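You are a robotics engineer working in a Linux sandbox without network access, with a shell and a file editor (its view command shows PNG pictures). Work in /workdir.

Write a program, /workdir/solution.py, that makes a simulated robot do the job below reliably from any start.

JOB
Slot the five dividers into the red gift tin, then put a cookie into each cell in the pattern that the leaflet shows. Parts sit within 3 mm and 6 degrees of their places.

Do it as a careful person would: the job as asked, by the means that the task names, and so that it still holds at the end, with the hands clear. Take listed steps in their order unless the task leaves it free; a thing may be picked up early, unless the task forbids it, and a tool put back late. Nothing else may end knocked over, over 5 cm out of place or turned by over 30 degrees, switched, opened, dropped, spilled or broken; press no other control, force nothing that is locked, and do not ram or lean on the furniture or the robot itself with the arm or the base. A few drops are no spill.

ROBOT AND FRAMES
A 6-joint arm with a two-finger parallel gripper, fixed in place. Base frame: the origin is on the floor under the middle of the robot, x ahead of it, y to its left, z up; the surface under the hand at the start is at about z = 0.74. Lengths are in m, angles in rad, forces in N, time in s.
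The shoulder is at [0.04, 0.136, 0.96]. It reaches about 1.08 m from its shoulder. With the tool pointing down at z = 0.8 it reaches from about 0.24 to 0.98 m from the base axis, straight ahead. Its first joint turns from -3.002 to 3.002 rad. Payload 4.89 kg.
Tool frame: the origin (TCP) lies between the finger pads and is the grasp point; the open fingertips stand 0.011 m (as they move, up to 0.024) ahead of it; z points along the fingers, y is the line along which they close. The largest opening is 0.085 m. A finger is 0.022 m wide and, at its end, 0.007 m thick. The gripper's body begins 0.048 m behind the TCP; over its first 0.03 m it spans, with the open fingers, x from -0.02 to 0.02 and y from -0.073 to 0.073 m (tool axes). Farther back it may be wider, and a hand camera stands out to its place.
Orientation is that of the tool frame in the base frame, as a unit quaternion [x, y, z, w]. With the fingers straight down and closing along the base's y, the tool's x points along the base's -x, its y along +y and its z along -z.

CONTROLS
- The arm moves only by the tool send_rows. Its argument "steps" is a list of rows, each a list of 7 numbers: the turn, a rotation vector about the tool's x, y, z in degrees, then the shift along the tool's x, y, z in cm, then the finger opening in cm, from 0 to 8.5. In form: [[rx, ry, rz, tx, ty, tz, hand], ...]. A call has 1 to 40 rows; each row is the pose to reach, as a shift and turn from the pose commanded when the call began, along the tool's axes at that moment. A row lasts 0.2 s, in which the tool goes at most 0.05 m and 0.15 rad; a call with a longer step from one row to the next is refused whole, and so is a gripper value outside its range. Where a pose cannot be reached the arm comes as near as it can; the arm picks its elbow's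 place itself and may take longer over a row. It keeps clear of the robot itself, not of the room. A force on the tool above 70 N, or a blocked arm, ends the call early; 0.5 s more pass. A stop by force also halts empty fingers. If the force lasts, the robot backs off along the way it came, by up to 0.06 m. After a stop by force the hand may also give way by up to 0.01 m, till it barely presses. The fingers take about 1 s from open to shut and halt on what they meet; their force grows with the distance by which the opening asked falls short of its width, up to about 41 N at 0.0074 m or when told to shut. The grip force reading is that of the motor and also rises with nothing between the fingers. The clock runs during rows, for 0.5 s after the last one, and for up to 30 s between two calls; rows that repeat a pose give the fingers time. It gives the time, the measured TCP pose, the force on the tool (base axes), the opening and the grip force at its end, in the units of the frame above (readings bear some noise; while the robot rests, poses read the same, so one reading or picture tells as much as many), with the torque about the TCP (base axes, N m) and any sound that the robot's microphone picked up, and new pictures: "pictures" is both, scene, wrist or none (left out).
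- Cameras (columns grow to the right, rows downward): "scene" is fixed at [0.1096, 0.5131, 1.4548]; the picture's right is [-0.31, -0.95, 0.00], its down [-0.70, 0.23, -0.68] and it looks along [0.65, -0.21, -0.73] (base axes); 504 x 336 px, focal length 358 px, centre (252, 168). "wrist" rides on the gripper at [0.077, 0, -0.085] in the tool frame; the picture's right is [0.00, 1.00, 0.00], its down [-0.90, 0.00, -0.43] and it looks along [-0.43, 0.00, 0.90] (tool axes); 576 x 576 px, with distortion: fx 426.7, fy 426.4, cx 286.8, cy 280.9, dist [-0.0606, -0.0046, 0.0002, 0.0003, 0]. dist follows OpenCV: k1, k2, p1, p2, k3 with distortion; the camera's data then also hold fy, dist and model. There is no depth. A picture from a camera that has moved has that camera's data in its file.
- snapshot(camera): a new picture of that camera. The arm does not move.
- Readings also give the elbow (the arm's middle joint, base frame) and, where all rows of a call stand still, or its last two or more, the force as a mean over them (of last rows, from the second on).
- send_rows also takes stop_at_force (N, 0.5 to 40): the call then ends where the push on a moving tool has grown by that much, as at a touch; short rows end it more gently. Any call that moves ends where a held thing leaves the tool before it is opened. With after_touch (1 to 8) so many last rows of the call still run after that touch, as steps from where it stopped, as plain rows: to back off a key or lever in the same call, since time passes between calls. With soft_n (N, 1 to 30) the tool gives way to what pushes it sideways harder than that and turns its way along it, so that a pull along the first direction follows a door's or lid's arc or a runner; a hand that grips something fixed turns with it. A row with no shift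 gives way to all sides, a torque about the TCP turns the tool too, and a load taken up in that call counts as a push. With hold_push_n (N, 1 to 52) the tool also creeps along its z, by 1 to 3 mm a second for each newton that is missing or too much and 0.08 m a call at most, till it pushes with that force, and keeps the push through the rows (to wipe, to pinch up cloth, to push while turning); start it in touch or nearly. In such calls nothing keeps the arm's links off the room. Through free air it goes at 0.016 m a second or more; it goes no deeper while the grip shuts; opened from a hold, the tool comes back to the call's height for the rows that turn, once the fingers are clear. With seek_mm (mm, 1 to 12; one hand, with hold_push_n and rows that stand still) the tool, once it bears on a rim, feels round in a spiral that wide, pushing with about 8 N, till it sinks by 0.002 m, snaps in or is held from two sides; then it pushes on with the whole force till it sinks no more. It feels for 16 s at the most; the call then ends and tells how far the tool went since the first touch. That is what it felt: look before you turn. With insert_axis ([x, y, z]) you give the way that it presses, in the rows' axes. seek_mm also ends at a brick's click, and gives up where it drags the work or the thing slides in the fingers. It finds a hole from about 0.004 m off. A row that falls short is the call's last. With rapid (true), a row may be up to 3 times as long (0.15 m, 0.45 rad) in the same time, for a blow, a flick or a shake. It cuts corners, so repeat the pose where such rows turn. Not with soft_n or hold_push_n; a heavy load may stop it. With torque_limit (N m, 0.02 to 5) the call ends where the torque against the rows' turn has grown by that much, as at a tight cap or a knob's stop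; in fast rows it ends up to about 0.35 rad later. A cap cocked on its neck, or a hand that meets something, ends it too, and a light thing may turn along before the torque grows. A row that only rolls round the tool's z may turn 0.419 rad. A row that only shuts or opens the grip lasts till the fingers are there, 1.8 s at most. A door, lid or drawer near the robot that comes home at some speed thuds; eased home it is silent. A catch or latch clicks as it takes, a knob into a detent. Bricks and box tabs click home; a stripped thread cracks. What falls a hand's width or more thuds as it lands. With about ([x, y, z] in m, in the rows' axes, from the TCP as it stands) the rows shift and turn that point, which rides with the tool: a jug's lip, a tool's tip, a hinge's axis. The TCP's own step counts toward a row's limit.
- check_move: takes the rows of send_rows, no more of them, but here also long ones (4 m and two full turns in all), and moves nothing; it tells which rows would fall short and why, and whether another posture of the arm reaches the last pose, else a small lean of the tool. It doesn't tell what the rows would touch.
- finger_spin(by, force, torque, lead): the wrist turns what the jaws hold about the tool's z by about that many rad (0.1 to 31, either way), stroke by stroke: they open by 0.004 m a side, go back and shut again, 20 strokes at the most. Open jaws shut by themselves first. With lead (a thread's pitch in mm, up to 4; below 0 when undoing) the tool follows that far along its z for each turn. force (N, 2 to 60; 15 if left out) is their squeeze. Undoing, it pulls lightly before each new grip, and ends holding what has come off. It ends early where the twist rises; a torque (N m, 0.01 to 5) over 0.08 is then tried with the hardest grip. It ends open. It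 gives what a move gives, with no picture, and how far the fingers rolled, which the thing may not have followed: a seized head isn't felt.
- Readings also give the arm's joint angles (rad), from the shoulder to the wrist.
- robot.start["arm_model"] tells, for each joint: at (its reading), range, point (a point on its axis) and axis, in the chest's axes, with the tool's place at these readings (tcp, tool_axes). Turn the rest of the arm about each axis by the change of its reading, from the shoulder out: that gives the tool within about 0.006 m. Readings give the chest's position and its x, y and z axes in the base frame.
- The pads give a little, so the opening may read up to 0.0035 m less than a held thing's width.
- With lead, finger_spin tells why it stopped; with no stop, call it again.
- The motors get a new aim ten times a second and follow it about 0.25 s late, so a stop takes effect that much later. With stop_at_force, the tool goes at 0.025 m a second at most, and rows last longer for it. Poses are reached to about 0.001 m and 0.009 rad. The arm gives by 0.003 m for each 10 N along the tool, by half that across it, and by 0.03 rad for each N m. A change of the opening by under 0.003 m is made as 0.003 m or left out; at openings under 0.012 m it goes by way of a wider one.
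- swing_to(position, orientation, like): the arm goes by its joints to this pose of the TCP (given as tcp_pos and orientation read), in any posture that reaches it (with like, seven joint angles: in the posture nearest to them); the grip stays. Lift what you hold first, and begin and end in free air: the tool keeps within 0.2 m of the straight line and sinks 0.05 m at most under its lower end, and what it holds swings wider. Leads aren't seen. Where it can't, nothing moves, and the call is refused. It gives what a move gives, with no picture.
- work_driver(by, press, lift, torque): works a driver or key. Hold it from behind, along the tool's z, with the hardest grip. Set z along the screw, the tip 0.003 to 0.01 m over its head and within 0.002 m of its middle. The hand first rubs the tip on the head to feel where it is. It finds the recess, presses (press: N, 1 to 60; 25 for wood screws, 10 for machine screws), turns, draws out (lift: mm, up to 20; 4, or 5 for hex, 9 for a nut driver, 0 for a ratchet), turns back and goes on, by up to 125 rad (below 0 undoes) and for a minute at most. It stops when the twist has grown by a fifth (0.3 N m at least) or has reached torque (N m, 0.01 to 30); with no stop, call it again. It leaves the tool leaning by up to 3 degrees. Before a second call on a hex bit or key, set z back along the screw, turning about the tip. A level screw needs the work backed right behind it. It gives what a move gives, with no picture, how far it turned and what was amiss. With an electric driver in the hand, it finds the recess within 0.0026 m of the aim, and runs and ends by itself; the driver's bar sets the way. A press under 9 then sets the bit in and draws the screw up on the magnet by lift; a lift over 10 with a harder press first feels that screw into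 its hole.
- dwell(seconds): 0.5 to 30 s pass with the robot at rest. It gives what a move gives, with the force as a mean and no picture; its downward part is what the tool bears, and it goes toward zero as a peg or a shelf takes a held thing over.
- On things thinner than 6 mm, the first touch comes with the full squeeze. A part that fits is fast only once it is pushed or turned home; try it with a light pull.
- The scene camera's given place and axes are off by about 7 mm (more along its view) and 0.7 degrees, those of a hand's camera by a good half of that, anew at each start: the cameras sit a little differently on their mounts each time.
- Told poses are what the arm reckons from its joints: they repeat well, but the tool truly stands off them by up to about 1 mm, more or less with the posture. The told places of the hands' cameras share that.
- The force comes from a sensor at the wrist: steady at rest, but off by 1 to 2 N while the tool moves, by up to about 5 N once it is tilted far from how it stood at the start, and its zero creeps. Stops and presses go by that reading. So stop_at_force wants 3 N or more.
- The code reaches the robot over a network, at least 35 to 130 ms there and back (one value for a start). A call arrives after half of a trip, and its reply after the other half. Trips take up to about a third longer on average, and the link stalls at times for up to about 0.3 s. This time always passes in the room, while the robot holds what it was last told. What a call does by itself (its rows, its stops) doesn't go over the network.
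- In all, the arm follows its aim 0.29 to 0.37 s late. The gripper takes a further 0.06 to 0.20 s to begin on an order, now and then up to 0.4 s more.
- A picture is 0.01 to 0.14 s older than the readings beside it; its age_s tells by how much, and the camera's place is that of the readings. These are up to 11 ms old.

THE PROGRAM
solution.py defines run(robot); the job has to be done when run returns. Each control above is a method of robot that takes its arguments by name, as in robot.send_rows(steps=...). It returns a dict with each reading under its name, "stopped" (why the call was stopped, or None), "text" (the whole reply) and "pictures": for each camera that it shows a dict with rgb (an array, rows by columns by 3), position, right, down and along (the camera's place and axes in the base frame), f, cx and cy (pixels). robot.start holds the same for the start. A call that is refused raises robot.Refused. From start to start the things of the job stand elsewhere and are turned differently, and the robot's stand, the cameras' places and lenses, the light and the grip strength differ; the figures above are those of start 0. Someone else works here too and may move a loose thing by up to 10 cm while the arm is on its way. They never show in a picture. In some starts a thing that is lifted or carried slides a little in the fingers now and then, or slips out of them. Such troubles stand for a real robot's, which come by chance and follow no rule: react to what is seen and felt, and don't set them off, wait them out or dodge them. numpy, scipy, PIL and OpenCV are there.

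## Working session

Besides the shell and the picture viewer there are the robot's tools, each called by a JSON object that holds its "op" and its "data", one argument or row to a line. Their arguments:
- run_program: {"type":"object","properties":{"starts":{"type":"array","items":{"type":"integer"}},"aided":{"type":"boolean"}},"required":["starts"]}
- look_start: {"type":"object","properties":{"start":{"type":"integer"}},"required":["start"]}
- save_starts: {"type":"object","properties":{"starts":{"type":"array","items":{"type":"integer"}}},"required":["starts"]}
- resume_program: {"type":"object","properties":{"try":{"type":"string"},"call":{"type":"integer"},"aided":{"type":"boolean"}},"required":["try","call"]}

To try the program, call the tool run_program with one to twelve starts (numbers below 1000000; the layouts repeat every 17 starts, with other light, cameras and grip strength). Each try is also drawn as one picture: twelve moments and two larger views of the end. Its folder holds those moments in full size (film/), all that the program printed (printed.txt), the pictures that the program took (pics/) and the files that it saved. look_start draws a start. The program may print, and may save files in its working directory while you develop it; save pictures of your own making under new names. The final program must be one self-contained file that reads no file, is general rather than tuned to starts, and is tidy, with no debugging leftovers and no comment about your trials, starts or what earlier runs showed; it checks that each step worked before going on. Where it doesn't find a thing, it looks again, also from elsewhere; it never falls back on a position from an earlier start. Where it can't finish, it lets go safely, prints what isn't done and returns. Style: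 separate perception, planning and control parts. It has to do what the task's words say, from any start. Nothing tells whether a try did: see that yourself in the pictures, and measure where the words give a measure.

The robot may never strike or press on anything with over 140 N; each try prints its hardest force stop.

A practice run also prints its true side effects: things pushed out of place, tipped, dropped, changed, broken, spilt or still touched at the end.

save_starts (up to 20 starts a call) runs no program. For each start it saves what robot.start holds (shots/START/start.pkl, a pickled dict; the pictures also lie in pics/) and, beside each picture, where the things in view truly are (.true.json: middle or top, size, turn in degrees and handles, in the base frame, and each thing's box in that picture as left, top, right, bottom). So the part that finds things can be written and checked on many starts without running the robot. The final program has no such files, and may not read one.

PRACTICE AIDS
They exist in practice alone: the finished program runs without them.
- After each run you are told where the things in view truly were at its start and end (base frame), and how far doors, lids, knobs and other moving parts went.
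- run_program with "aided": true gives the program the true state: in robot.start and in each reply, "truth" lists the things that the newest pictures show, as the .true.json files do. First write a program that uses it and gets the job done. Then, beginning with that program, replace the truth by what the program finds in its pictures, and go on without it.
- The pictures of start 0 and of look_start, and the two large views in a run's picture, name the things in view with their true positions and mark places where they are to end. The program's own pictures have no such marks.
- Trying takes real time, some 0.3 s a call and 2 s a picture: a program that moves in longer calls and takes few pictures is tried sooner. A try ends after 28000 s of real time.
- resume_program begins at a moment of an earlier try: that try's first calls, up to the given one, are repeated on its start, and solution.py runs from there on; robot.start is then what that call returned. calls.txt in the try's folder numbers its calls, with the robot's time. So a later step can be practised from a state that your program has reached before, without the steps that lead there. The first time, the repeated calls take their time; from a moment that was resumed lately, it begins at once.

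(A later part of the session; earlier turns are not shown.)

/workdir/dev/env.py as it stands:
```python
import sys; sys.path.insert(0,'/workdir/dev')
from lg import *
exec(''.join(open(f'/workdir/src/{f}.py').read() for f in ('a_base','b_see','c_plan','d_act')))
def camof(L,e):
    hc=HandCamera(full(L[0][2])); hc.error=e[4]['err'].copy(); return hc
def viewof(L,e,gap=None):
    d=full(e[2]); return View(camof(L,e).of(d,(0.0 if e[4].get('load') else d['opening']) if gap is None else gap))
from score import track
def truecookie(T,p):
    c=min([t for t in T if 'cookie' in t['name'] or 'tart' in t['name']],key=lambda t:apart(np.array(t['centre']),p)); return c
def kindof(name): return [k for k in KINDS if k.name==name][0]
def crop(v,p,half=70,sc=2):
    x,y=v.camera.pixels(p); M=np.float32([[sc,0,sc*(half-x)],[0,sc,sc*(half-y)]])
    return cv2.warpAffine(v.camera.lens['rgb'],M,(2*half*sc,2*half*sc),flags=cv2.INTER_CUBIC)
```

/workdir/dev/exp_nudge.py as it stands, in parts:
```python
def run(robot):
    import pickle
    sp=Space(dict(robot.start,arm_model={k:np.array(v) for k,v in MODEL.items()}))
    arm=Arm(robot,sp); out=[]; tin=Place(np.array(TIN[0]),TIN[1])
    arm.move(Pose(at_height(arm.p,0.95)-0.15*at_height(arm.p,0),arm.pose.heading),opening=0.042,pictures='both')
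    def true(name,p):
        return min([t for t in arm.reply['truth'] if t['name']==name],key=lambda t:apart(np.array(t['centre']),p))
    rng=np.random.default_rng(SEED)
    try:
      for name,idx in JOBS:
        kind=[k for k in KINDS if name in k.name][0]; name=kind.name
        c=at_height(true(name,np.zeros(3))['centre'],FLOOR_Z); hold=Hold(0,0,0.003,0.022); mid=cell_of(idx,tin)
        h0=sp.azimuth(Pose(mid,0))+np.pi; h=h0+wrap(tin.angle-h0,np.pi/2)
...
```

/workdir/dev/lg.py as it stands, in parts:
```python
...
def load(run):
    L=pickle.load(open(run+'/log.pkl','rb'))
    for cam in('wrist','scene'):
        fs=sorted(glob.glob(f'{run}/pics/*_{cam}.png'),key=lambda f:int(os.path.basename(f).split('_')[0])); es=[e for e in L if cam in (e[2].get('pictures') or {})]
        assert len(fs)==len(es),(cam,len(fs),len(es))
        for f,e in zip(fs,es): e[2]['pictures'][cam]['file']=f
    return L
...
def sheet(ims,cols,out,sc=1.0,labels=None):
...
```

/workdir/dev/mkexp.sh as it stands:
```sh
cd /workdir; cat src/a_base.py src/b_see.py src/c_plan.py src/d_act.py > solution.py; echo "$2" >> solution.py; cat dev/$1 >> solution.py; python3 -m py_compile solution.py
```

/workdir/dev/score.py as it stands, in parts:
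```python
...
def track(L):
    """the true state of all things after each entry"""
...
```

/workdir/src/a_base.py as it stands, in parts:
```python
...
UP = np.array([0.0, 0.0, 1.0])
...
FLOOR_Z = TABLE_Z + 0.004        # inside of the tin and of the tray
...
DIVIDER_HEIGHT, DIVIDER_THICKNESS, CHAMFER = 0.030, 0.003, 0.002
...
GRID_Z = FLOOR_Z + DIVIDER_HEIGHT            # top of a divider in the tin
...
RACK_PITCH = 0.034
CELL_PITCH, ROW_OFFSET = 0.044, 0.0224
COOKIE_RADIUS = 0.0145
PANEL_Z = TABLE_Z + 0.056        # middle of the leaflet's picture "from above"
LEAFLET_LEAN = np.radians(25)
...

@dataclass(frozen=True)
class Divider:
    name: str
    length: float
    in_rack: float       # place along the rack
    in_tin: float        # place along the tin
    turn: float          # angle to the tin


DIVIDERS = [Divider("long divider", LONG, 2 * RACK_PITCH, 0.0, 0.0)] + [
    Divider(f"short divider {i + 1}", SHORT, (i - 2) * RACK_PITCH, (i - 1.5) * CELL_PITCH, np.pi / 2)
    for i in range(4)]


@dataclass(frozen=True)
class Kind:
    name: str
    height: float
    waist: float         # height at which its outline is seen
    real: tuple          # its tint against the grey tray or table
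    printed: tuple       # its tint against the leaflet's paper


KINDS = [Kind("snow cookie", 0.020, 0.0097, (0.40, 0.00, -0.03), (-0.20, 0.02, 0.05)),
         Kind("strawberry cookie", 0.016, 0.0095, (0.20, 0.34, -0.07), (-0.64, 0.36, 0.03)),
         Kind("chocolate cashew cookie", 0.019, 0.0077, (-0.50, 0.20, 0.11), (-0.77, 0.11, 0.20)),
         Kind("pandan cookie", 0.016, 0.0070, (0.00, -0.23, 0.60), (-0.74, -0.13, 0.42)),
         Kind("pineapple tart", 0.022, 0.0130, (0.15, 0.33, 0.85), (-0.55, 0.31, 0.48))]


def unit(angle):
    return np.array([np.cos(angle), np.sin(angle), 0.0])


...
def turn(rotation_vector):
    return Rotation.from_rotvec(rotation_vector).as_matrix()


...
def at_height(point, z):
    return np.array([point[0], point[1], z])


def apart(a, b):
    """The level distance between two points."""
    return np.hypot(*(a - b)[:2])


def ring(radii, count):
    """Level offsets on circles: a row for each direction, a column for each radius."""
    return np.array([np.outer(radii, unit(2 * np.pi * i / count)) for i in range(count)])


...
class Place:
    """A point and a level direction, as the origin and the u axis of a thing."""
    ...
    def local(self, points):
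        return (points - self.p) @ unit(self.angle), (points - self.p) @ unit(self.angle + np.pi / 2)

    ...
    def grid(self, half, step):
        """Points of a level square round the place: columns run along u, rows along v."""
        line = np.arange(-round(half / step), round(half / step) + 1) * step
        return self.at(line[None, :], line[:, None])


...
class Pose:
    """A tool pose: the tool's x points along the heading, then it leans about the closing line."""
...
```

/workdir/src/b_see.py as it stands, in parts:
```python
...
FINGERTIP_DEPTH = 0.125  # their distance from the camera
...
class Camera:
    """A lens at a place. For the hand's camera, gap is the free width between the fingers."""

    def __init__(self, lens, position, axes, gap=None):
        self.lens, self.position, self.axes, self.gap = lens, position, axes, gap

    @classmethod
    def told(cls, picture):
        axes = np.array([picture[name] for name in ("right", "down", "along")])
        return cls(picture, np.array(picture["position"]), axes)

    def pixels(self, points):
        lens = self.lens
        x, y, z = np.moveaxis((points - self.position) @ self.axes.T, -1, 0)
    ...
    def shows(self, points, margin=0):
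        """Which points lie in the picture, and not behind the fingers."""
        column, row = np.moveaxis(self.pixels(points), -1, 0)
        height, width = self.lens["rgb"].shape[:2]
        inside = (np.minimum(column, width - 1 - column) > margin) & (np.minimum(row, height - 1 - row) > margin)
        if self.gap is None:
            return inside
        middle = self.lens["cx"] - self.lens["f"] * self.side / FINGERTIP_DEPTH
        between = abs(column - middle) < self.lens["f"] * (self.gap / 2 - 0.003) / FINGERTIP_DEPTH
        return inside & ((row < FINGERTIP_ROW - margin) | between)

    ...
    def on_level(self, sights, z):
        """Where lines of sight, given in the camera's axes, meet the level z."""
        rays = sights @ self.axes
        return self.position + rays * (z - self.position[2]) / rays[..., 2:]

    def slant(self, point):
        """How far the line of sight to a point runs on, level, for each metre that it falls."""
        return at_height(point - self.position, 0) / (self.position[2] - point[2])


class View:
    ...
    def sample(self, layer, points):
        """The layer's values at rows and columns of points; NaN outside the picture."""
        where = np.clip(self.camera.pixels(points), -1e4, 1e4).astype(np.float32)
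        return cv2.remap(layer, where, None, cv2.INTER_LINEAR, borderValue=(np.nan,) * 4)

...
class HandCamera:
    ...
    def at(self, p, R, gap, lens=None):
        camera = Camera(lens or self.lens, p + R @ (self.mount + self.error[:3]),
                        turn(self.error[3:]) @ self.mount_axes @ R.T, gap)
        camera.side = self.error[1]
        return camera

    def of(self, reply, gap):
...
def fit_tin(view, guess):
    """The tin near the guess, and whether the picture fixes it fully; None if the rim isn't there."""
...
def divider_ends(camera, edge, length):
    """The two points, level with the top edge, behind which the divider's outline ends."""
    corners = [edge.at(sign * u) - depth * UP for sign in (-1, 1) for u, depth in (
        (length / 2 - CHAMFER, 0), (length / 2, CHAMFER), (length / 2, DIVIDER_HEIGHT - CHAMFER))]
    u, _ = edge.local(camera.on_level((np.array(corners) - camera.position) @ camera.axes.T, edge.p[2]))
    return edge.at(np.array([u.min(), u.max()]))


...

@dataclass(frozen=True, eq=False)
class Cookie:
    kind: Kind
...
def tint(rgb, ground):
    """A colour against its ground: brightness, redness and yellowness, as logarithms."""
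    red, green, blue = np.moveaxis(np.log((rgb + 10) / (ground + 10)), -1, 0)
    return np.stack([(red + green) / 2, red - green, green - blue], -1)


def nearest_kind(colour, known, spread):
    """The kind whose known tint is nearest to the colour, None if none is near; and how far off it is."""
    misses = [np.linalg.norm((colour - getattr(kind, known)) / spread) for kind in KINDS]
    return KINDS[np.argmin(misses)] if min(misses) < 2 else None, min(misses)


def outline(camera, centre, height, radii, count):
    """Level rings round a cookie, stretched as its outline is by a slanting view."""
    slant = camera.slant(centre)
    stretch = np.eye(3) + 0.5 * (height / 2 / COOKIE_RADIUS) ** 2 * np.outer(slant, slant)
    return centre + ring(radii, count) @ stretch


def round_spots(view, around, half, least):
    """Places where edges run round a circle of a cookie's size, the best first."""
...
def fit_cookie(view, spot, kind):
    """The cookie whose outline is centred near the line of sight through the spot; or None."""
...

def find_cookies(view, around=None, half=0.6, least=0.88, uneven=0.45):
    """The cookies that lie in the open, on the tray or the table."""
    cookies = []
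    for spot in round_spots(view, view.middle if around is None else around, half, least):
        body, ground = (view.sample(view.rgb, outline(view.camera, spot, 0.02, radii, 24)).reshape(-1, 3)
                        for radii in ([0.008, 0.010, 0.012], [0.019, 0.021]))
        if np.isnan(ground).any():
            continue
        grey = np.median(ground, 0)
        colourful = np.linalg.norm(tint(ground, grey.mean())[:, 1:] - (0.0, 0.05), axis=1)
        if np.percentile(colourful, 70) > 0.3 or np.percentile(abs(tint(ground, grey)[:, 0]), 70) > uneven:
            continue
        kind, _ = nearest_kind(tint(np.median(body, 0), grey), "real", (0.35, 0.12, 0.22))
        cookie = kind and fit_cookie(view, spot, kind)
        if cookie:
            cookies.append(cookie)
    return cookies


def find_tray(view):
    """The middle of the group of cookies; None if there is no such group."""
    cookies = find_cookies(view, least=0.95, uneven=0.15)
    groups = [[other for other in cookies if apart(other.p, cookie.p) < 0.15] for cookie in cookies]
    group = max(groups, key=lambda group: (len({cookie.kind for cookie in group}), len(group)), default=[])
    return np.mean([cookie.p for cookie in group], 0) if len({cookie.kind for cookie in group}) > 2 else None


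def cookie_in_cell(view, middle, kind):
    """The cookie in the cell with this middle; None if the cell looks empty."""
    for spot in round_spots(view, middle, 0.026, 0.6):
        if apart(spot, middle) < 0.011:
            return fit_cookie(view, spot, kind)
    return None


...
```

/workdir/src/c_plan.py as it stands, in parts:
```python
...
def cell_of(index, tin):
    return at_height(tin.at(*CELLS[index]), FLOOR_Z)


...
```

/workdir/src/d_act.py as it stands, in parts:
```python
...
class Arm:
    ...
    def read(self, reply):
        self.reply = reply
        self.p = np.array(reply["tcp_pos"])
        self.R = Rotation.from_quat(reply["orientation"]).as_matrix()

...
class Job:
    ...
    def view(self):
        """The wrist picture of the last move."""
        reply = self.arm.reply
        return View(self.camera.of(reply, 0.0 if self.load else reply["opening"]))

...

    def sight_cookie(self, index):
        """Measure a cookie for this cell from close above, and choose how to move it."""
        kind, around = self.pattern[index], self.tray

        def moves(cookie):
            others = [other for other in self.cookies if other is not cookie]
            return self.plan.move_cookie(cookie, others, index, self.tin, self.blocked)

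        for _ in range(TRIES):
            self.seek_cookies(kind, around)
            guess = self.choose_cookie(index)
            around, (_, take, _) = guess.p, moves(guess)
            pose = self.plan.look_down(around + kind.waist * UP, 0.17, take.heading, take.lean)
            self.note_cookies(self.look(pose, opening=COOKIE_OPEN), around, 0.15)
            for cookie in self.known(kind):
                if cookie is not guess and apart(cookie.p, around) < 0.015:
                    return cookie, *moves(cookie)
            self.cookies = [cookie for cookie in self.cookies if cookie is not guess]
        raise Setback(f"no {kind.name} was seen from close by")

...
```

{"op": "resume_program", "data": {
  "try": "020_start2",
  "call": 68,
  "aided": true
}}

```text
start 2: the program ran to its end; ended at 611 s after 262 calls; force stops 0; side effects: none; picture: runs/023_start2/film.png
truly, at the start (base frame, m): gift tin middle [0.734, 0.407, 0.752], turned -130.0 degrees; long divider middle [1.005, 0.181, 0.761], turned 45.0 degrees; short divider middle [0.909, 0.277, 0.761], turned 45.0 degrees; short divider middle [0.933, 0.253, 0.761], turned 45.0 degrees; short divider middle [0.957, 0.229, 0.761], turned 45.0 degrees; short divider middle [0.981, 0.205, 0.761], turned 45.0 degrees; pineapple tart middle [0.587, 0.576, 0.755], turned -115.0 degrees; pineapple tart middle [0.627, 0.532, 0.755], turned -146.0 degrees; pandan cookie middle [0.667, 0.647, 0.752], turned 51.0 degrees; pandan cookie middle [0.709, 0.602, 0.752], turned 6.0 degrees; chocolate cashew cookie middle [0.508, 0.504, 0.754], turned 104.0 degrees; chocolate cashew cookie middle [0.549, 0.46, 0.754], turned -162.0 degrees; strawberry cookie middle [0.627, 0.611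, 0.752], turned 76.0 degrees; strawberry cookie middle [0.669, 0.567, 0.752], turned -129.0 degrees; snow cookie middle [0.548, 0.541, 0.754], turned 121.0 degrees; snow cookie middle [0.587, 0.493, 0.754], turned -11.0 degrees
truly, at the end (base frame, m): gift tin middle [0.731, 0.409, 0.752], turned -130.0 degrees; long divider middle [0.731, 0.409, 0.759], turned 50.0 degrees; short divider middle [0.688, 0.359, 0.759], turned 140.0 degrees; short divider middle [0.717, 0.392, 0.759], turned 140.0 degrees; short divider middle [0.745, 0.426, 0.759], turned 140.0 degrees; short divider middle [0.774, 0.459, 0.759], turned 140.0 degrees; pineapple tart middle [0.587, 0.576, 0.755], turned -115.0 degrees; pineapple tart middle [0.696, 0.329, 0.755], turned -146.0 degrees; pandan cookie middle [0.723, 0.363, 0.752], turned 50.0 degrees; pandan cookie middle [0.709, 0.602, 0.752], turned 6.0 degrees; chocolate cashew cookie middle [0.508, 0.504, 0.754], turned 104.0 degrees; chocolate cashew cookie middle [0.549, 0.46, 0.754], turned -162.0 degrees; strawberry cookie middle [0.627, 0.611, 0.752], turned 76.0 degrees; strawberry cookie middle [0.669, 0.567, 0.752], turned -129.0 degrees; snow cookie middle [0.626, 0.523, 0.754], turned 124.0 degrees; snow cookie middle [0.657, 0.358, 0.754], turned -8.0 degrees
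0 0 tin 0
snow (0, 18, 'y', 0) off -0 ask 5 got 5 side 0 | z -1.7 T - [0. 0. 1.] [-1.  0.  2.] tilt 0 0 0 tin 2
snow (0, 18, 'y', 0) off 5 ask 5 got 5 side 0 | z -1.9 T - [-0.  0.  0.] [ 0. -0.  2.] tilt 0 0 0 tin 0
snow (-14, 18, 'y', 0) off -0 ask 5 got 3 side -1 | z -3.5 T - [-1.  0.  0.] [-0. -1.  0.] tilt 0 0 0 tin 2
snow (-14, 18, 'y', 0) off -4 ask 4 got 2 side 1 | z -4.1 T - [-0. -0.  0.] [-0.  0.  1.] tilt 0 0 0 tin 0
snow (0, 0, 'y', 0) off -1 ask 4 got 0 side -0 | z 0.3 T - [-0.  0.  1.] [-0.  0. -0.] tilt 0 0 0 tin 0
snow (0, 0, 'x', 0) off -2 ask 7 got 1 side -0 | z 0.2 T - [ 0. -0.  1.] [-0.  0. -0.] tilt 0 0 0 tin 0
snow (0, 18, 'x', 0) off -1 ask 6 got 2 side 1 | z -2.3 T - [0. 1. 1.] [ 0.  0. -0.] tilt 0 0 0 tin 0
snow (-14, 18, 'x', 0) off 1 ask 4 got 0 side 0 | z -4.1 T - [0. 0. 1.] [ 0.  0. -0.] tilt 0 0 0 tin 0
pand (0, 18, 'y', 0) off -0 ask 5 got 3 side -0 | z 0.0 T - [-1.  0.  1.] [-1.  1.  2.] tilt 0 0 0 tin 0
pand (0, 18, 'y', 0) off 2 ask 3 got 1 side 1 | z -0.2 T - [0. 0. 0.] [ 0.  1. -1.] tilt 0 0 0 tin 0
pand (-14, 18, 'y', 0) off 3 ask 3 got 1 side -0 | z -1.8 T - [ 0. -0.  1.] [ 0. -1.  0.] tilt 0 0 0 tin 0
pand (-14, 18, 'y', 0) off 2 ask 7 got 6 side 1 | z -1.6 T - [-0. -0.  1.] [ 2. -1.  2.] tilt 0 0 0 tin 5
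pand (0, 0, 'y', 0) off -4 ask 4 got 0 side 0 | z 0.2 T - [0. 0. 1.] [-1.  0.  0.] tilt 0 0 0 tin 0
pand (0, 0, 'x', 0) off 2 ask 7 got 3 side -0 | z 0.3 T - [ 0. -0.  0.] [-0. -0. -0.] tilt 0 0 0 tin 0
pand (0, 18, 'x', 0) off -1 ask 6 got 1 side -0 | z -0.2 T - [0. 0. 1.] [ 1. -1. -0.] tilt 0 0 0 tin 0
pand (-14, 18, 'x', 0) off 0 ask 5 got 4 side 0 | z -1.6 T - [0. 0. 0.] [-0. -0. -0.] tilt 0 0 0 tin 0
pand (0, 18, 'y', 0) off -4 ask 4 got 2 side 1 | z 0.0 T - [0. 0. 1.] [-1.  1.  2.] tilt 0 0 0 tin 1
pand (0, 18, 'y', 0) off -2 ask 3 got 1 side -0 | z 0.2 T - [ 1. -0.  0.] [ 0. -1. -1.] tilt 1 0 0 tin 0
pand (-14, 18, 'y', 0) off -3 ask 3 got 2 side 1 | z -1.7 T - [0. 0. 1.] [-1. -0.  0.] tilt 0 0 0 tin 0
pand (-14, 18, 'y', 0) off -1 ask 4 got 1 side -0 | z -1.7 T - [-0.  0.  1.] [ 0. -0.  0.] tilt 0 0 0 tin 0
pand (0, 0, 'y', 0) off -3 ask 2 got 1 side 1 | z 0.2 T - [0. 0. 1.] [ 0. -0.  0.] tilt 0 0 0 tin 0
pand (0, 0, 'x', 0) off -4 ask 4 got 1 side 1 | z 0.1 T - [0. 0. 1.] [ 0.  0. -1.] tilt 0 0 0 tin 0
pand (0, 18, 'x', 0) off -3 ask 3 got 1 side -0 | z -0.1 T - [0. 0. 1.] [-0.  0. -0.] tilt 0 0 0 tin 0
pand (-14, 18, 'x', 0) off -2 ask 7 got 0 side 0 | z -1.8 T - [-0. -0.  0.] [ 1.  1. -1.] tilt 0 0 0 tin 0
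```

```bash
cd /workdir && head -26 runs/023_start2/printed.txt
```

```text
pine (0, 18, 'y', 0) off -0 ask 5 got 4 side 1 | z -3.1 T - [ 0. -0.  0.] [ 1. -1.  2.] tilt 0 0 0 tin 3
pine (0, 18, 'y', 0) off -5 ask 5 got 4 side 0 | z -1.7 T - [ 0. -0.  0.] [-1.  1.  3.] tilt 0 0 0 tin 1
pine (-14, 18, 'y', 0) off -1 ask 6 got 6 side 1 | z -5.2 T - [0. 0. 0.] [-1.  0. -0.] tilt 0 0 0 tin 2
pine (-14, 18, 'y', 0) off 5 ask 5 got 4 side 0 | z -4.4 T - [ 0.  0. -1.] [ 0. -0. -0.] tilt 0 0 0 tin 1
pine (0, 0, 'y', 0) off 1 ask 4 got 4 side 0 | z -0.4 T - [-0.  0.  1.] [-1. -0.  0.] tilt 0 0 0 tin 0
pine (0, 0, 'x', 0) off -0 ask 5 got 1 side -0 | z -0.4 T - [-1.  0.  1.] [ 0.  0. -0.] tilt 0 0 0 tin 0
pine (0, 18, 'x', 0) off 1 ask 6 got 2 side 1 | z -2.9 T - [0. 0. 0.] [-1. -1.  1.] tilt 0 0 0 tin 1
pine (-14, 18, 'x', 0) off -1 ask 4 got 2 side 1 | z -5.5 T - [ 0. -0.  0.] [-0. -1.  0.] tilt 0 0 0 tin 0
pine (0, 18, 'y', 0) off 4 ask 4 got 4 side 0 | z -3.0 T - [0. 0. 0.] [ 2. -1.  2.] tilt 0 0 0 tin 0
pine (0, 18, 'y', 0) off 0 ask 5 got 5 side 0 | z -3.0 T - [ 0. -0. -0.] [-0.  1.  1.] tilt 0 0 0 tin 0
pine (-14, 18, 'y', 0) off 5 ask 5 got 5 side 0 | z -4.6 T - [ 0.  0. -0.] [ 2. -1.  2.] tilt 0 0 0 tin 1
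pine (-14, 18, 'y', 0) off 0 ask 5 got 3 side -1 | z -4.6 T - [-0.  0.  0.] [-1.  1.  2.] tilt 0 0 0 tin 0
pine (0, 0, 'y', 0) off 4 ask 4 got 1 side -0 | z -0.1 T - [-0.  1.  1.] [ 0.  0. -0.] tilt 0 0 0 tin 0
pine (0, 0, 'x', 0) off -2 ask 3 got 0 side 0 | z -0.3 T - [-0.  0. -0.] [-0. -0. -1.] tilt 0 0 0 tin 0
pine (0, 18, 'x', 0) off -2 ask 3 got 0 side 0 | z -1.9 T - [0. 0. 0.] [-0.  0. -0.] tilt 0 0 0 tin 0
pine (-14, 18, 'x', 0) off -2 ask 7 got 0 side 0 | z -5.5 T - [0. 0. 0.] [ 1.  0. -0.] tilt 0 0 0 tin 0
snow (0, 18, 'y', 0) off -0 ask 5 got 4 side 0 | z -1.9 T - [0. 0. 1.] [ 1. -1.  3.] tilt 0 0 0 tin 0
snow (0, 18, 'y', 0) off -4 ask 4 got 3 side -0 | z -1.8 T - [0. 1. 0.] [-2.  1.  2.] tilt 0 0 0 tin 1
snow (-14, 18, 'y', 0) off -1 ask 4 got 3 side -0 | z -4.8 T - [0. 0. 0.] [ 0. -0. -0.] tilt 0 0 0 tin 0
snow (-14, 18, 'y', 0) off -4 ask 4 got 4 side 0 | z -4.5 T - [0. 0. 1.] [-0.  1.  2.] tilt 0 0 0 tin 0
snow (0, 0, 'y', 0) off -0 ask 5 got 0 side 0 | z 0.2 T - [-0.  1.  0.] [-1.  0. -0.] tilt 0 0 0 tin 0
snow (0, 0, 'x', 0) off -1 ask 4 got 0 side 0 | z 0.2 T - [ 0. -0.  1.] [ 0. -0. -0.] tilt 0 0 0 tin 0
snow (0, 18, 'x', 0) off -1 ask 4 got 1 side 1 | z -2.0 T - [-1.  0.  0.] [-0.  0. -0.] tilt 0 0 0 tin 0
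snow (-14, 18, 'x', 0) off -1 ask 6 got 1 side 1 | z -4.4 T - [-0. -0.  0.] [-0.  1. -1.] tilt 0 0 0 tin 0
snow (0, 18, 'y', 0) off -0 ask 5 got 5 side 0 | z -1.7 T - [0. 0. 1.] [-1.  0.  2.] tilt 0 0 0 tin 2
snow (0, 18, 'y', 0) off 5 ask 5 got 5 side 0 | z -1.9 T - [-0.  0.  0.] [ 0. -0.  2.] tilt 0 0 0 tin 0
```

```bash
cd /workdir && cat > dev/incell.py <<'E'
exec(open('/workdir/dev/env.py').read())
def dataset(runs):
    out=[]
    for run in runs:
        L=load(run); TT=track(L)
        for i,e in enumerate(L[:-1]):
            if e[3].startswith('fill') and e[2].get('pictures') and not e[4]['load'] and 'sight_cookie' not in e[3] and 'look' in e[3]:
                v=viewof(L,e); tin=Place(*e[4]['tin']); t2,fixed=fit_tin(v,tin); tin=t2 or tin
                tt=[t for t in TT[i] if t['name']=='gift tin'][0]; off=tin.p-np.array(tt['centre'])
                for idx in range(10):
                    m=cell_of(idx,tin); t=truecookie(TT[i],m); p=at_height(np.array(t['centre'])+off,FLOOR_Z)
                    if np.linalg.norm(v.camera.slant(m))<0.55 and v.camera.shows(m+ring([0.025],8)).all():
                        out.append((run[5:],i,v,tin,idx,kindof(t['name']),p if apart(p,m)<0.012 and t['centre'][2]<0.76 else None))
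    return out
def report(D,f,show=False):
    R={}; bad=[]
    for run,i,v,tin,idx,k,p in D:
        s=np.linalg.norm(v.camera.slant(cell_of(idx,tin))); key=(k.name[:5] if p is not None else 'empty',s>0.2)
        if p is None: R.setdefault(key,[]).append(sum(f(v,tin,idx,kk) is not None for kk in KINDS)); continue
        c=f(v,tin,idx,k); e=np.nan if c is None else 1000*apart(c.p,p); sl=v.camera.slant(p)
        R.setdefault(key,[]).append((e,np.nan if c is None else 1000*(c.p-p)@sl/max(s*s,.04)))
        if not e<2: bad.append((crop(v,p+.01*UP,70,1),'%s %d %.1f s%.2f'%(run[-2:],i,e,s)))
    for k in sorted(R):
        a=np.array(R[k])
        if k[0]=='empty': print(k,len(a),'false',a.sum())
        else: print(k,len(a),'miss',np.isnan(a[:,0]).sum(),'rms %.2f max %.1f >2: %d  waistbias %.1f'%(np.sqrt(np.nanmean(a[:,0]**2)),np.nanmax(a[:,0]),(a[:,0]>2).sum(),np.nanmedian(a[:,1])))
    if show and bad: sheet([b[0] for b in bad[:48]],8,'v/a.png',1.3,[b[1] for b in bad[:48]])
E
cat > /tmp/t.py <<'E'
exec(open('/workdir/dev/incell.py').read())
D=dataset(['runs/019_start0']+sorted(glob.glob('runs/020*'))); print(len(D))
report(D,lambda v,tin,idx,k:cookie_in_cell(v,cell_of(idx,tin),k))
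def open_to(camera,points,cell):
    top=points-(GRID_Z-points[...,2:])*at_height(points-camera.position,0)/(camera.position[2]-points[...,2:]) if points.ndim==1 else camera.on_level((points-camera.position)@camera.axes.T,GRID_Z)
    u,v=cell.local(top); return np.maximum(abs(u),abs(v))<0.0198
def f(view,tin,idx,kind,W=(1,1,1),least=0.5):
    cell=Place(cell_of(idx,tin),tin.angle); c0=cell.p+kind.waist*UP
    shifts=Place(np.zeros(3),tin.angle).grid(0.008,0.0005).reshape(-1,3)
    radii=np.array([-0.0025,-0.0015,0.0005,0.0015])+COOKIE_RADIUS-DR
    ringp=outline(view.camera,c0,kind.height,radii,36).reshape(-1,3)
    pts=shifts[:,None]+ringp
    col=tint(view.sample(cv2.GaussianBlur(view.rgb,(0,0),1.0),pts),0.0).reshape(len(shifts),36,4,3)
    vis=open_to(view.camera,pts,cell).reshape(len(shifts),36,4)[...,2]
    step=np.linalg.norm((col[:,:,:2].mean(2)-col[:,:,2:].mean(2))*W,axis=-1)
    sc=(np.nan_to_num(np.tanh(step/S))*vis).sum(1)/np.maximum(vis.sum(1),24)
    j=sc.argmax(); return Cookie(kind,cell.p+shifts[j]) if sc[j]>least else None
for DR,S,W in ((0,0.3,(1,1,1)),(0,0.3,(.3,2,1)),(0,0.6,(.5,3,1))):
    print(DR,S,W); report(D,lambda *a:f(*a,W=W))
E
python3 /tmp/t.py
```

```text
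152
('choco', np.False_) 9 miss 0 rms 1.24 max 1.8 >2: 0  waistbias 0.3
('choco', np.True_) 15 miss 2 rms 4.00 max 6.8 >2: 11  waistbias 2.0
('empty', np.True_) 67 false 273
('panda', np.False_) 6 miss 0 rms 2.14 max 4.5 >2: 1  waistbias -0.1
('panda', np.True_) 11 miss 0 rms 2.75 max 4.4 >2: 6  waistbias -0.7
('pinea', np.False_) 7 miss 0 rms 0.83 max 1.5 >2: 0  waistbias -0.1
('pinea', np.True_) 3 miss 0 rms 0.75 max 0.9 >2: 0  waistbias -1.8
('snow ', np.False_) 7 miss 0 rms 0.89 max 1.2 >2: 0  waistbias -0.1
('snow ', np.True_) 6 miss 0 rms 1.19 max 1.9 >2: 0  waistbias -0.3
('straw', np.False_) 7 miss 0 rms 0.89 max 1.5 >2: 0  waistbias -0.0
('straw', np.True_) 14 miss 0 rms 0.99 max 1.6 >2: 0  waistbias 1.8
0 0.3 (1, 1, 1)
('choco', np.False_) 9 miss 0 rms 7.41 max 10.7 >2: 8  waistbias 0.1
('choco', np.True_) 15 miss 0 rms 7.16 max 10.6 >2: 15  waistbias 6.9
('empty', np.True_) 67 false 244
('panda', np.False_) 6 miss 0 rms 0.86 max 1.3 >2: 0  waistbias 0.0
('panda', np.True_) 11 miss 0 rms 1.07 max 1.6 >2: 0  waistbias 2.4
('pinea', np.False_) 7 miss 0 rms 0.86 max 1.4 >2: 0  waistbias 0.0
('pinea', np.True_) 3 miss 0 rms 0.97 max 1.3 >2: 0  waistbias -0.2
('snow ', np.False_) 7 miss 0 rms 1.14 max 2.1 >2: 1  waistbias -0.0
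('snow ', np.True_) 6 miss 0 rms 1.70 max 2.6 >2: 1  waistbias 1.8
('straw', np.False_) 7 miss 0 rms 0.86 max 1.7 >2: 0  waistbias 0.0
('straw', np.True_) 14 miss 0 rms 2.10 max 3.7 >2: 5  waistbias 3.9
0 0.3 (0.3, 2, 1)
('choco', np.False_) 9 miss 0 rms 7.96 max 10.1 >2: 9  waistbias -0.7
('choco', np.True_) 15 miss 0 rms 8.08 max 10.9 >2: 15  waistbias 9.4
('empty', np.True_) 67 false 107
('panda', np.False_) 6 miss 0 rms 0.63 max 0.9 >2: 0  waistbias 0.1
('panda', np.True_) 11 miss 0 rms 0.99 max 1.6 >2: 0  waistbias 1.3
('pinea', np.False_) 7 miss 0 rms 0.87 max 1.3 >2: 0  waistbias 0.0
('pinea', np.True_) 3 miss 0 rms 1.78 max 2.0 >2: 0  waistbias 5.3
('snow ', np.False_) 7 miss 0 rms 1.53 max 2.0 >2: 0  waistbias 0.1
('snow ', np.True_) 6 miss 0 rms 1.77 max 3.1 >2: 1  waistbias 2.2
('straw', np.False_) 7 miss 0 rms 0.96 max 1.5 >2: 0  waistbias 0.0
('straw', np.True_) 14 miss 0 rms 1.89 max 3.3 >2: 5  waistbias 4.1
0 0.6 (0.5, 3, 1)
('choco', np.False_) 9 miss 0 rms 8.32 max 10.1 >2: 9  waistbias 1.7
('choco', np.True_) 15 miss 0 rms 8.38 max 10.9 >2: 15  waistbias 9.5
('empty', np.True_) 67 false 37
('panda', np.False_) 6 miss 0 rms 0.83 max 1.6 >2: 0  waistbias 0.1
('panda', np.True_) 11 miss 0 rms 0.94 max 1.6 >2: 0  waistbias 1.3
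('pinea', np.False_) 7 miss 0 rms 0.96 max 1.4 >2: 0  waistbias 0.0
('pinea', np.True_) 3 miss 0 rms 1.67 max 1.9 >2: 0  waistbias 4.8
('snow ', np.False_) 7 miss 0 rms 1.41 max 1.8 >2: 0  waistbias 0.1
('snow ', np.True_) 6 miss 0 rms 1.84 max 3.1 >2: 1  waistbias 2.6
('straw', np.False_) 7 miss 0 rms 1.17 max 1.6 >2: 0  waistbias 0.0
('straw', np.True_) 14 miss 0 rms 3.74 max 9.2 >2: 7  waistbias 5.4
```

```bash
cd /workdir && cat > /tmp/t.py <<'E'
exec(open('/workdir/dev/incell.py').read())
D=dataset(['runs/019_start0']+sorted(glob.glob('runs/020*'))); print(len(D))
MARK={'snow ':(0.0105,0.0145,(1,-.5,-1)),'straw':(0.0145,0.007,(0,1,0)),'choco':(0.017,0.009,(1,0,0.5)),'panda':(0.015,0.0035,(-.3,1,-1)),'pinea':(0.021,0.002,(-1,0,0))}
SC={}
def f(view,tin,idx,kind):
    z,r,w=MARK[kind.name[:5]]; step=0.0004
    cell=Place(cell_of(idx,tin),tin.angle); grid=Place(cell.p+z*UP,tin.angle).grid(0.028,step)
    plane=np.float32(tint(view.sample(view.rgb,grid),0.0)@w)
    u,v=cell.local(view.camera.on_level((grid-view.camera.position)@view.camera.axes.T,GRID_Z))
    vis=np.float32((np.maximum(abs(u),abs(v))<0.020)&np.isfinite(plane)); plane=np.nan_to_num(plane)*vis
    k=Place(np.zeros(3),0).grid(r+0.003,step); d=np.linalg.norm(k,axis=-1)
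    def mean(m): m=np.float32(m); return cv2.filter2D(plane,-1,m)/np.maximum(cv2.filter2D(vis,-1,m),1)
    sc=mean((d<r)&(d>r-INN))-mean((d>r)&(d<r+0.003))
    u,v=cell.local(grid); sc[np.maximum(abs(u),abs(v))>0.008]=-9
    j=np.unravel_index(sc.argmax(),sc.shape); f.last=sc[j]
    return Cookie(kind,at_height(grid[j],FLOOR_Z)) if sc[j]>0.25 else None
for INN in (0.02,0.004):
    report(D,f,True)
    S={}
    for run,i,v,tin,idx,k,p in D:
        for kk in ([k] if p is not None else KINDS): f(v,tin,idx,kk); S.setdefault((kk.name[:5],p is not None),[]).append(f.last)
    print({k:np.round(np.percentile(S[k],[0,50] if k[1] else [50,100]),2) for k in sorted(S)})
E
python3 /tmp/t.py
```

```text
152
('choco', np.False_) 9 miss 0 rms 1.55 max 3.4 >2: 1  waistbias -0.2
('choco', np.True_) 15 miss 0 rms 1.95 max 4.1 >2: 3  waistbias 1.0
('empty', np.True_) 67 false 55
('panda', np.False_) 6 miss 0 rms 0.62 max 1.0 >2: 0  waistbias 0.0
('panda', np.True_) 11 miss 0 rms 0.71 max 1.4 >2: 0  waistbias 1.0
('pinea', np.False_) 7 miss 0 rms 0.84 max 1.5 >2: 0  waistbias -0.0
('pinea', np.True_) 3 miss 0 rms 0.80 max 1.1 >2: 0  waistbias 1.7
('snow ', np.False_) 7 miss 0 rms 1.15 max 1.6 >2: 0  waistbias 0.1
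('snow ', np.True_) 6 miss 0 rms 1.57 max 2.6 >2: 1  waistbias 2.3
('straw', np.False_) 7 miss 0 rms 0.73 max 1.3 >2: 0  waistbias -0.1
('straw', np.True_) 14 miss 0 rms 1.34 max 1.9 >2: 0  waistbias 2.6
{('choco', False): array([0.15, 0.36]), ('choco', True): array([0.67, 0.74]), ('panda', False): array([0.02, 0.07]), ('panda', True): array([0.78, 0.82]), ('pinea', False): array([0.12, 0.28]), ('pinea', True): array([0.72, 0.83]), ('snow ', False): array([0.3, 0.5]), ('snow ', True): array([1.22, 1.41]), ('straw', False): array([0.02, 0.05]), ('straw', True): array([0.45, 0.61])}
('choco', np.False_) 9 miss 0 rms 1.59 max 2.0 >2: 0  waistbias -0.7
('choco', np.True_) 15 miss 0 rms 1.72 max 2.5 >2: 3  waistbias -0.5
('empty', np.True_) 67 false 27
('panda', np.False_) 6 miss 0 rms 0.62 max 1.0 >2: 0  waistbias 0.0
('panda', np.True_) 11 miss 0 rms 0.71 max 1.4 >2: 0  waistbias 1.0
('pinea', np.False_) 7 miss 0 rms 0.84 max 1.5 >2: 0  waistbias -0.0
('pinea', np.True_) 3 miss 0 rms 0.80 max 1.1 >2: 0  waistbias 1.7
('snow ', np.False_) 7 miss 0 rms 1.07 max 1.4 >2: 0  waistbias 0.0
('snow ', np.True_) 6 miss 0 rms 1.35 max 2.2 >2: 1  waistbias 1.4
('straw', np.False_) 7 miss 0 rms 0.77 max 1.5 >2: 0  waistbias -0.1
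('straw', np.True_) 14 miss 0 rms 1.34 max 1.9 >2: 0  waistbias 2.6
{('choco', False): array([0.13, 0.29]), ('choco', True): array([0.64, 0.73]), ('panda', False): array([0.02, 0.07]), ('panda', True): array([0.78, 0.82]), ('pinea', False): array([0.12, 0.28]), ('pinea', True): array([0.72, 0.83]), ('snow ', False): array([0.22, 0.38]), ('snow ', True): array([0.92, 1.1 ]), ('straw', False): array([0.02, 0.04]), ('straw', True): array([0.43, 0.57])}
```

```bash
cd /workdir && cat > /tmp/t2.py <<'E'
exec(open('/workdir/dev/env.py').read())
ims=[]
for run in ['runs/019_start0']+sorted(glob.glob('runs/020*')):
    L=load(run); TT=track(L)
    for i,e in enumerate(L[:-1]):
        if 'sight_cookie' in e[3] and e[2].get('pictures'):
            v=viewof(L,e)
            for t in TT[i]:
                p=at_height(t['centre'],FLOOR_Z)
                if 'choc' in t['name'] and t['centre'][2]<.76 and np.linalg.norm(v.camera.slant(p))<0.1 and v.camera.shows(p+ring([.02],8)).all():
                    c=fit_cookie(v,p+0.0077*UP,KINDS[2]); g=Place(c.p+0.017*UP,np.radians(t['yaw'])).grid(0.018,0.0002)
                    im=v.sample(v.rgb,g); m=(tint(im,0.0)[...,2]>0.28)&(np.hypot(*np.mgrid[-90:91,-90:91])<62)
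                    yy,xx=np.nonzero(m); (cx,cy),r=cv2.minEnclosingCircle(np.c_[xx,yy].astype(np.float32))
                    print('centroid %.1f %.1f  circle %.1f %.1f r %.1f'%((xx.mean()-90)*.2,(yy.mean()-90)*.2,(cx-90)*.2,(cy-90)*.2,r*.2))
                    im=np.uint8(np.nan_to_num(im)); im[90,::3]=255; im[::3,90]=255; ims.append(im)
sheet(ims,6,'v/a.png',1)
E
python3 /tmp/t2.py
```

```text
centroid 0.4 1.1  circle -0.7 -0.8 r 11.5
centroid 0.8 1.3  circle 1.1 -1.2 r 11.1
centroid 0.7 1.2  circle 1.1 -1.4 r 11.0
centroid 0.4 1.1  circle -0.7 -1.1 r 11.5
centroid 0.7 1.2  circle 0.7 -2.4 r 10.7
centroid 0.2 1.3  circle -0.6 -1.5 r 11.3
centroid 1.1 1.2  circle 0.8 -0.9 r 10.3
centroid -0.3 0.9  circle 0.4 -1.2 r 10.2
centroid 0.7 1.3  circle 0.7 -1.6 r 10.6
centroid 0.3 1.1  circle -0.5 -1.3 r 11.3
```

View /workdir/v/a.png

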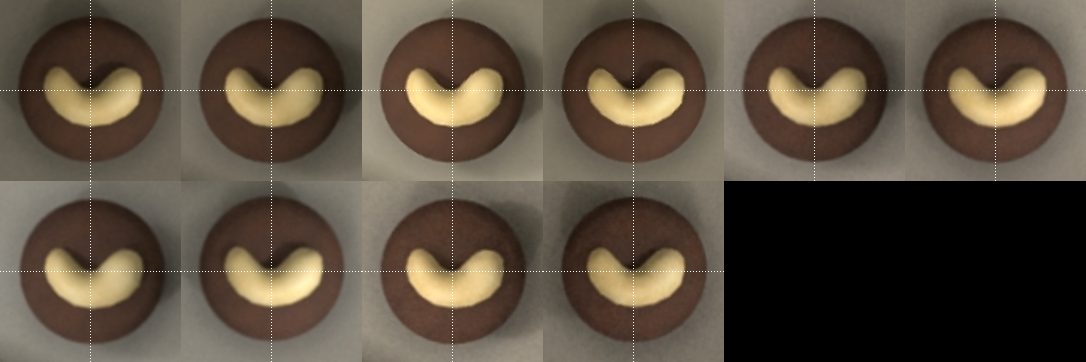

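```bash
cd /workdir && cat > dev/events.py <<'E'
import sys,glob,pickle,numpy as np
from scipy.spatial.transform import Rotation as Rot
sys.path.insert(0,'/workdir/dev')
from score import track
for p in sys.argv[1:]:
  for run in sorted(glob.glob(f'runs/{p}*'),key=lambda r:int(r.split('start')[1])):
    L=pickle.load(open(run+'/log.pkl','rb')); ref=None; prevT=None; prevtcp=None
    for i,e in enumerate(L):
        d=e[2]
        if 'tcp_pos' not in d: continue
        p=np.array(d['tcp_pos']); R=Rot.from_quat(d['orientation']).as_matrix(); T=[t for t in d['truth'] if not any(n in t['name'] for n in('sheet','lid','insert','leaflet'))]
        if e[4].get('load') and 'release' not in e[3]:
            t=min([t for t in T if 'tin' not in t['name']] or [None],key=lambda t:t and np.linalg.norm(np.array(t['centre'])-p-0.02*R[:,2]))
            if t:
                rel=R.T@(np.array(t['centre'])-p)*1000
                if ref is None: ref=(rel,t['tilt'],t['name'])
                elif t['name']==ref[2] and (np.linalg.norm(rel-ref[0])>2.2 or abs(t['tilt']-ref[1])>2): print(run[5:],i,'SLIDE',t['name'],e[3][-30:],(rel-ref[0]).round(1),'tilt',t['tilt']); ref=(rel,t['tilt'],t['name'])
        else: ref=None
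        if prevT and not e[4].get('load'):
            for t in T:
                a=[x for x in prevT if x['name']==t['name']]; b=[x for x in T if x['name']==t['name']]
                if len(a)==len(b):
                    o=a[b.index(t)]; dd=np.linalg.norm(np.subtract(t['centre'],o['centre']))
                    if dd>0.006 and o['centre'][2]<0.765: print(run[5:],i,'MOVED',t['name'],e[3][-30:],'%.0f mm'%(1000*dd),'tcp before',(1000*(prevtcp-o['centre'])).round(0),'after',(1000*(p-o['centre'])).round(0))
        prevT,prevtcp=T,p
E
python3 dev/events.py 019_start0 020
```

```text
019_start0 128 MOVED pandan cookie fill/travel/move 35 mm tcp before [60. 35. 79.] after [ 0. -0. 45.]
020_start2 71 MOVED snow cookie fill/travel/move 30 mm tcp before [18. 67. 78.] after [ 0. -0. 43.]
```

```bash
cd /workdir && python3 - <<'E'
s=open('src/a_base.py').read()
old=s[s.index("@dataclass(frozen=True)\nclass Kind:"):s.index("def unit(angle)")]
new='''@dataclass(frozen=True)
class Mark:
    """What stands out on a cookie from above: all that lies within a radius of the spine."""
    height: float
    radius: float
    contrast: tuple      # how it differs from what is round it: brighter, redder, yellower
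    spine: tuple = ((0.0, 0.0),)


@dataclass(frozen=True)
class Kind:
    name: str
    height: float
    waist: float         # height at which its outline is seen
    real: tuple          # its tint against the grey tray or table
    printed: tuple       # its tint against the leaflet's paper
    mark: Mark


CASHEW = tuple((0.0006 + 0.007 * np.cos(a), -0.003 + 0.007 * np.sin(a)) for a in np.linspace(0.2, 2.94, 9))
KINDS = [Kind("snow cookie", 0.020, 0.0097, (0.40, 0.00, -0.03), (-0.20, 0.02, 0.05),
              Mark(0.012, COOKIE_RADIUS, (0.7, -0.35, -0.7))),
         Kind("strawberry cookie", 0.016, 0.0095, (0.20, 0.34, -0.07), (-0.64, 0.36, 0.03),
              Mark(0.0165, 0.007, (0.0, 1.5, 0.0))),
         Kind("chocolate cashew cookie", 0.019, 0.0077, (-0.50, 0.20, 0.11), (-0.77, 0.11, 0.20),
              Mark(0.017, 0.0033, (0.6, 0.0, 0.3), CASHEW)),
         Kind("pandan cookie", 0.016, 0.0070, (0.00, -0.23, 0.60), (-0.74, -0.13, 0.42),
              Mark(0.016, 0.0035, (-0.3, 1.0, -1.0))),
         Kind("pineapple tart", 0.022, 0.0130, (0.15, 0.33, 0.85), (-0.55, 0.31, 0.48),
              Mark(0.022, 0.002, (-1.0, 0.0, 0.0)))]


'''
s=s.replace(old,new)
s=s.replace("CELL_PITCH, ROW_OFFSET = 0.044, 0.0224\n","CELL_PITCH, ROW_OFFSET = 0.044, 0.0224\nCELL_HALF = (CELL_PITCH - DIVIDER_THICKNESS) / 2\n")
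open('src/a_base.py','w').write(s)

s=open('src/b_see.py').read()
old=s[s.index("def cookie_in_cell("):s.index("@dataclass(frozen=True, eq=False)\nclass Leaflet")]
new='''def cookie_in_cell(view, cell, kind):
    """The cookie of this kind in the cell at this place, found by its mark; None if there is none."""
    mark, step = kind.mark, 0.0004
    grid = Place(cell.p + mark.height * UP, cell.angle).grid(0.028, step)
    plane = tint(view.sample(view.rgb, grid), 0.0) @ mark.contrast
    unhidden = np.abs(cell.local(view.camera.behind(grid, GRID_Z))).max(0) < CELL_HALF - 0.0005
    shown = np.float32(unhidden & view.camera.shows(grid, 1))
    plane = np.float32(np.nan_to_num(plane) * shown)

    def mean(area):
        return cv2.filter2D(plane, -1, np.float32(area)) / np.maximum(cv2.filter2D(shown, -1, np.float32(area)), 1)

    score = np.zeros_like(plane)
    for angle in np.radians(np.arange(0, 360, 15 if len(mark.spine) > 1 else 360)):
        local = Place(np.zeros(3), angle).grid(0.018, step)[..., None, :2]
        outside = np.linalg.norm(local - mark.spine, axis=-1).min(-1) - mark.radius
        score = np.maximum(score, mean(abs(outside + 0.002) < 0.002) - mean(abs(outside - 0.0015) < 0.0015))
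    score *= np.abs(cell.local(grid)).max(0) < 0.008
    best = np.unravel_index(score.argmax(), score.shape)
    return Cookie(kind, at_height(grid[best], FLOOR_Z)) if score[best] > 0.42 else None


'''
s=s.replace(old,new)
s=s.replace('''    def slant(self, point):''','''    def behind(self, points, z):
        """Where the lines of sight through these points meet the level z."""
        return self.on_level((points - self.position) @ self.axes.T, z)

    def slant(self, point):''')
s=s.replace("edge.local(camera.on_level((np.array(corners) - camera.position) @ camera.axes.T, edge.p[2]))","edge.local(camera.behind(np.array(corners), edge.p[2]))")
old=s[s.index("def find_cookies("):s.index("def find_tray(")]
new='''def cookie_at(view, spot, uneven=0.45):
    """The cookie that lies in the open at this spot, on the tray or the table; or None."""
    body, ground = (outline(view.camera, spot, 0.02, radii, 24) for radii in ([0.008, 0.010, 0.012], [0.019, 0.021]))
    shown = view.camera.shows(ground, 1)
    if shown.mean() < 0.6 or not view.camera.shows(body, 1).all():
        return None
    body, ground = view.sample(view.rgb, body).reshape(-1, 3), view.sample(view.rgb, ground)[shown]
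    grey = np.median(ground, 0)
    colourful = np.linalg.norm(tint(ground, grey.mean())[:, 1:] - (0.0, 0.05), axis=1)
    if np.percentile(colourful, 70) > 0.3 or np.percentile(abs(tint(ground, grey)[:, 0]), 70) > uneven:
        return None
    colour = tint(np.median(body, 0), grey)
    kind, _ = nearest_kind(colour, "real", (0.35, 0.12, 0.22))
    return fit_cookie(view, spot, kind) if kind and colour @ kind.real > 0.3 * np.dot(kind.real, kind.real) else None


def find_cookies(view, around=None, half=0.6, least=0.88, uneven=0.45):
    spots = round_spots(view, view.middle if around is None else around, half, least)
    return [cookie for spot in spots for cookie in [cookie_at(view, spot, uneven)] if cookie]


def lies_still(view, cookie):
    """Whether the picture shows this cookie where it was."""
    seen = cookie_at(view, cookie.p + cookie.kind.waist * UP)
    return seen is not None and seen.kind is cookie.kind and apart(seen.p, cookie.p) < 0.005


'''
s=s.replace(old,new)
s=s.replace('''    """A lens at a place. For the hand's camera, gap is the free width between the fingers."""

    def __init__(self, lens, position, axes, gap=None):
        self.lens, self.position, self.axes, self.gap = lens, position, axes, gap
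''','''    """A lens at a place. For the hand's camera, gap is the middle and the width of the room between the fingers."""

    def __init__(self, lens, position, axes, gap=None):
        self.lens, self.position, self.axes, self.gap = lens, position, axes, gap
''')
s=s.replace('''        middle = self.lens["cx"] - self.lens["f"] * self.side / FINGERTIP_DEPTH
        between = abs(column - middle) < self.lens["f"] * (self.gap / 2 - 0.003) / FINGERTIP_DEPTH
''','''        middle, width = self.gap
        between = abs((column - self.lens["cx"]) / self.lens["f"] * FINGERTIP_DEPTH - middle) < width / 2 - 0.003
''')
s=s.replace('''        camera = Camera(lens or self.lens, p + R @ (self.mount + self.error[:3]),
                        turn(self.error[3:]) @ self.mount_axes @ R.T, gap)
        camera.side = self.error[1]
        return camera
''','''        mount = self.mount + self.error[:3]
        return Camera(lens or self.lens, p + R @ mount, turn(self.error[3:]) @ self.mount_axes @ R.T, (-mount[1], gap))
''')
open('src/b_see.py','w').write(s)
E
cat > /tmp/t.py <<'E'
exec(open('/workdir/dev/incell.py').read())
D=dataset(['runs/019_start0']+sorted(glob.glob('runs/020*'))); print(len(D))
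exec(open('src/b_see.py').read().replace("    return Cookie(kind, at_height(grid[best]","    SC.append(score[best])\n    return Cookie(kind, at_height(grid[best]"))
SC=[]
f=lambda v,tin,idx,k:cookie_in_cell(v,Place(cell_of(idx,tin),tin.angle),k)
report(D,f)
S={}
for run,i,v,tin,idx,k,p in D:
    for kk in ([k] if p is not None else KINDS): f(v,tin,idx,kk); S.setdefault((kk.name[:5],p is not None),[]).append(SC[-1])
print({k:np.round(np.percentile(S[k],[0,50] if k[1] else [50,100]),2) for k in sorted(S)})
# still check on grasp pictures
n=0;bad=[]
for run in ['runs/019_start0']+sorted(glob.glob('runs/020*')):
    L=load(run); TT=track(L)
    for i,e in enumerate(L[:-1]):
        if e[3]=='fill/feel':
            v=viewof(L,e); P=Pose(*e[4]['goal']); tip=P.p+0.022*P.R[:,2]
            nm,p=min(e[4]['cookies'],key=lambda c:apart(c[1],tip)); t=truecookie(TT[i],p); there=apart(np.array(t['centre']),p)<0.006
            n+=1
            if lies_still(v,Cookie(kindof(nm),p))!=there: bad.append((run[-7:],i,nm[:5],there,round(np.degrees(P.lean))))
print(n,bad)
E
python3 /tmp/t.py
```

```text
151
('choco', np.False_) 9 miss 0 rms 1.00 max 1.7 >2: 0  waistbias 0.0
('choco', np.True_) 15 miss 0 rms 0.91 max 1.7 >2: 0  waistbias -0.1
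('empty', np.True_) 66 false 0
('panda', np.False_) 6 miss 0 rms 0.61 max 1.0 >2: 0  waistbias 0.0
('panda', np.True_) 11 miss 0 rms 0.55 max 1.1 >2: 0  waistbias -0.1
('pinea', np.False_) 7 miss 0 rms 0.89 max 1.5 >2: 0  waistbias -0.0
('pinea', np.True_) 3 miss 0 rms 0.53 max 0.7 >2: 0  waistbias 0.5
('snow ', np.False_) 7 miss 0 rms 1.06 max 1.4 >2: 0  waistbias 0.0
('snow ', np.True_) 6 miss 0 rms 1.05 max 1.9 >2: 0  waistbias -0.6
('straw', np.False_) 7 miss 0 rms 0.77 max 1.5 >2: 0  waistbias -0.1
('straw', np.True_) 14 miss 0 rms 0.88 max 1.5 >2: 0  waistbias 0.9
{('choco', False): array([0.09, 0.17]), ('choco', True): array([0.52, 0.6 ]), ('panda', False): array([0.02, 0.07]), ('panda', True): array([0.77, 0.81]), ('pinea', False): array([0.13, 0.37]), ('pinea', True): array([0.72, 0.82]), ('snow ', False): array([0.15, 0.27]), ('snow ', True): array([0.63, 0.76]), ('straw', False): array([0.03, 0.06]), ('straw', True): array([0.63, 0.84])}
72 [('start16', 127, 'pinea', np.True_, -20)]
```

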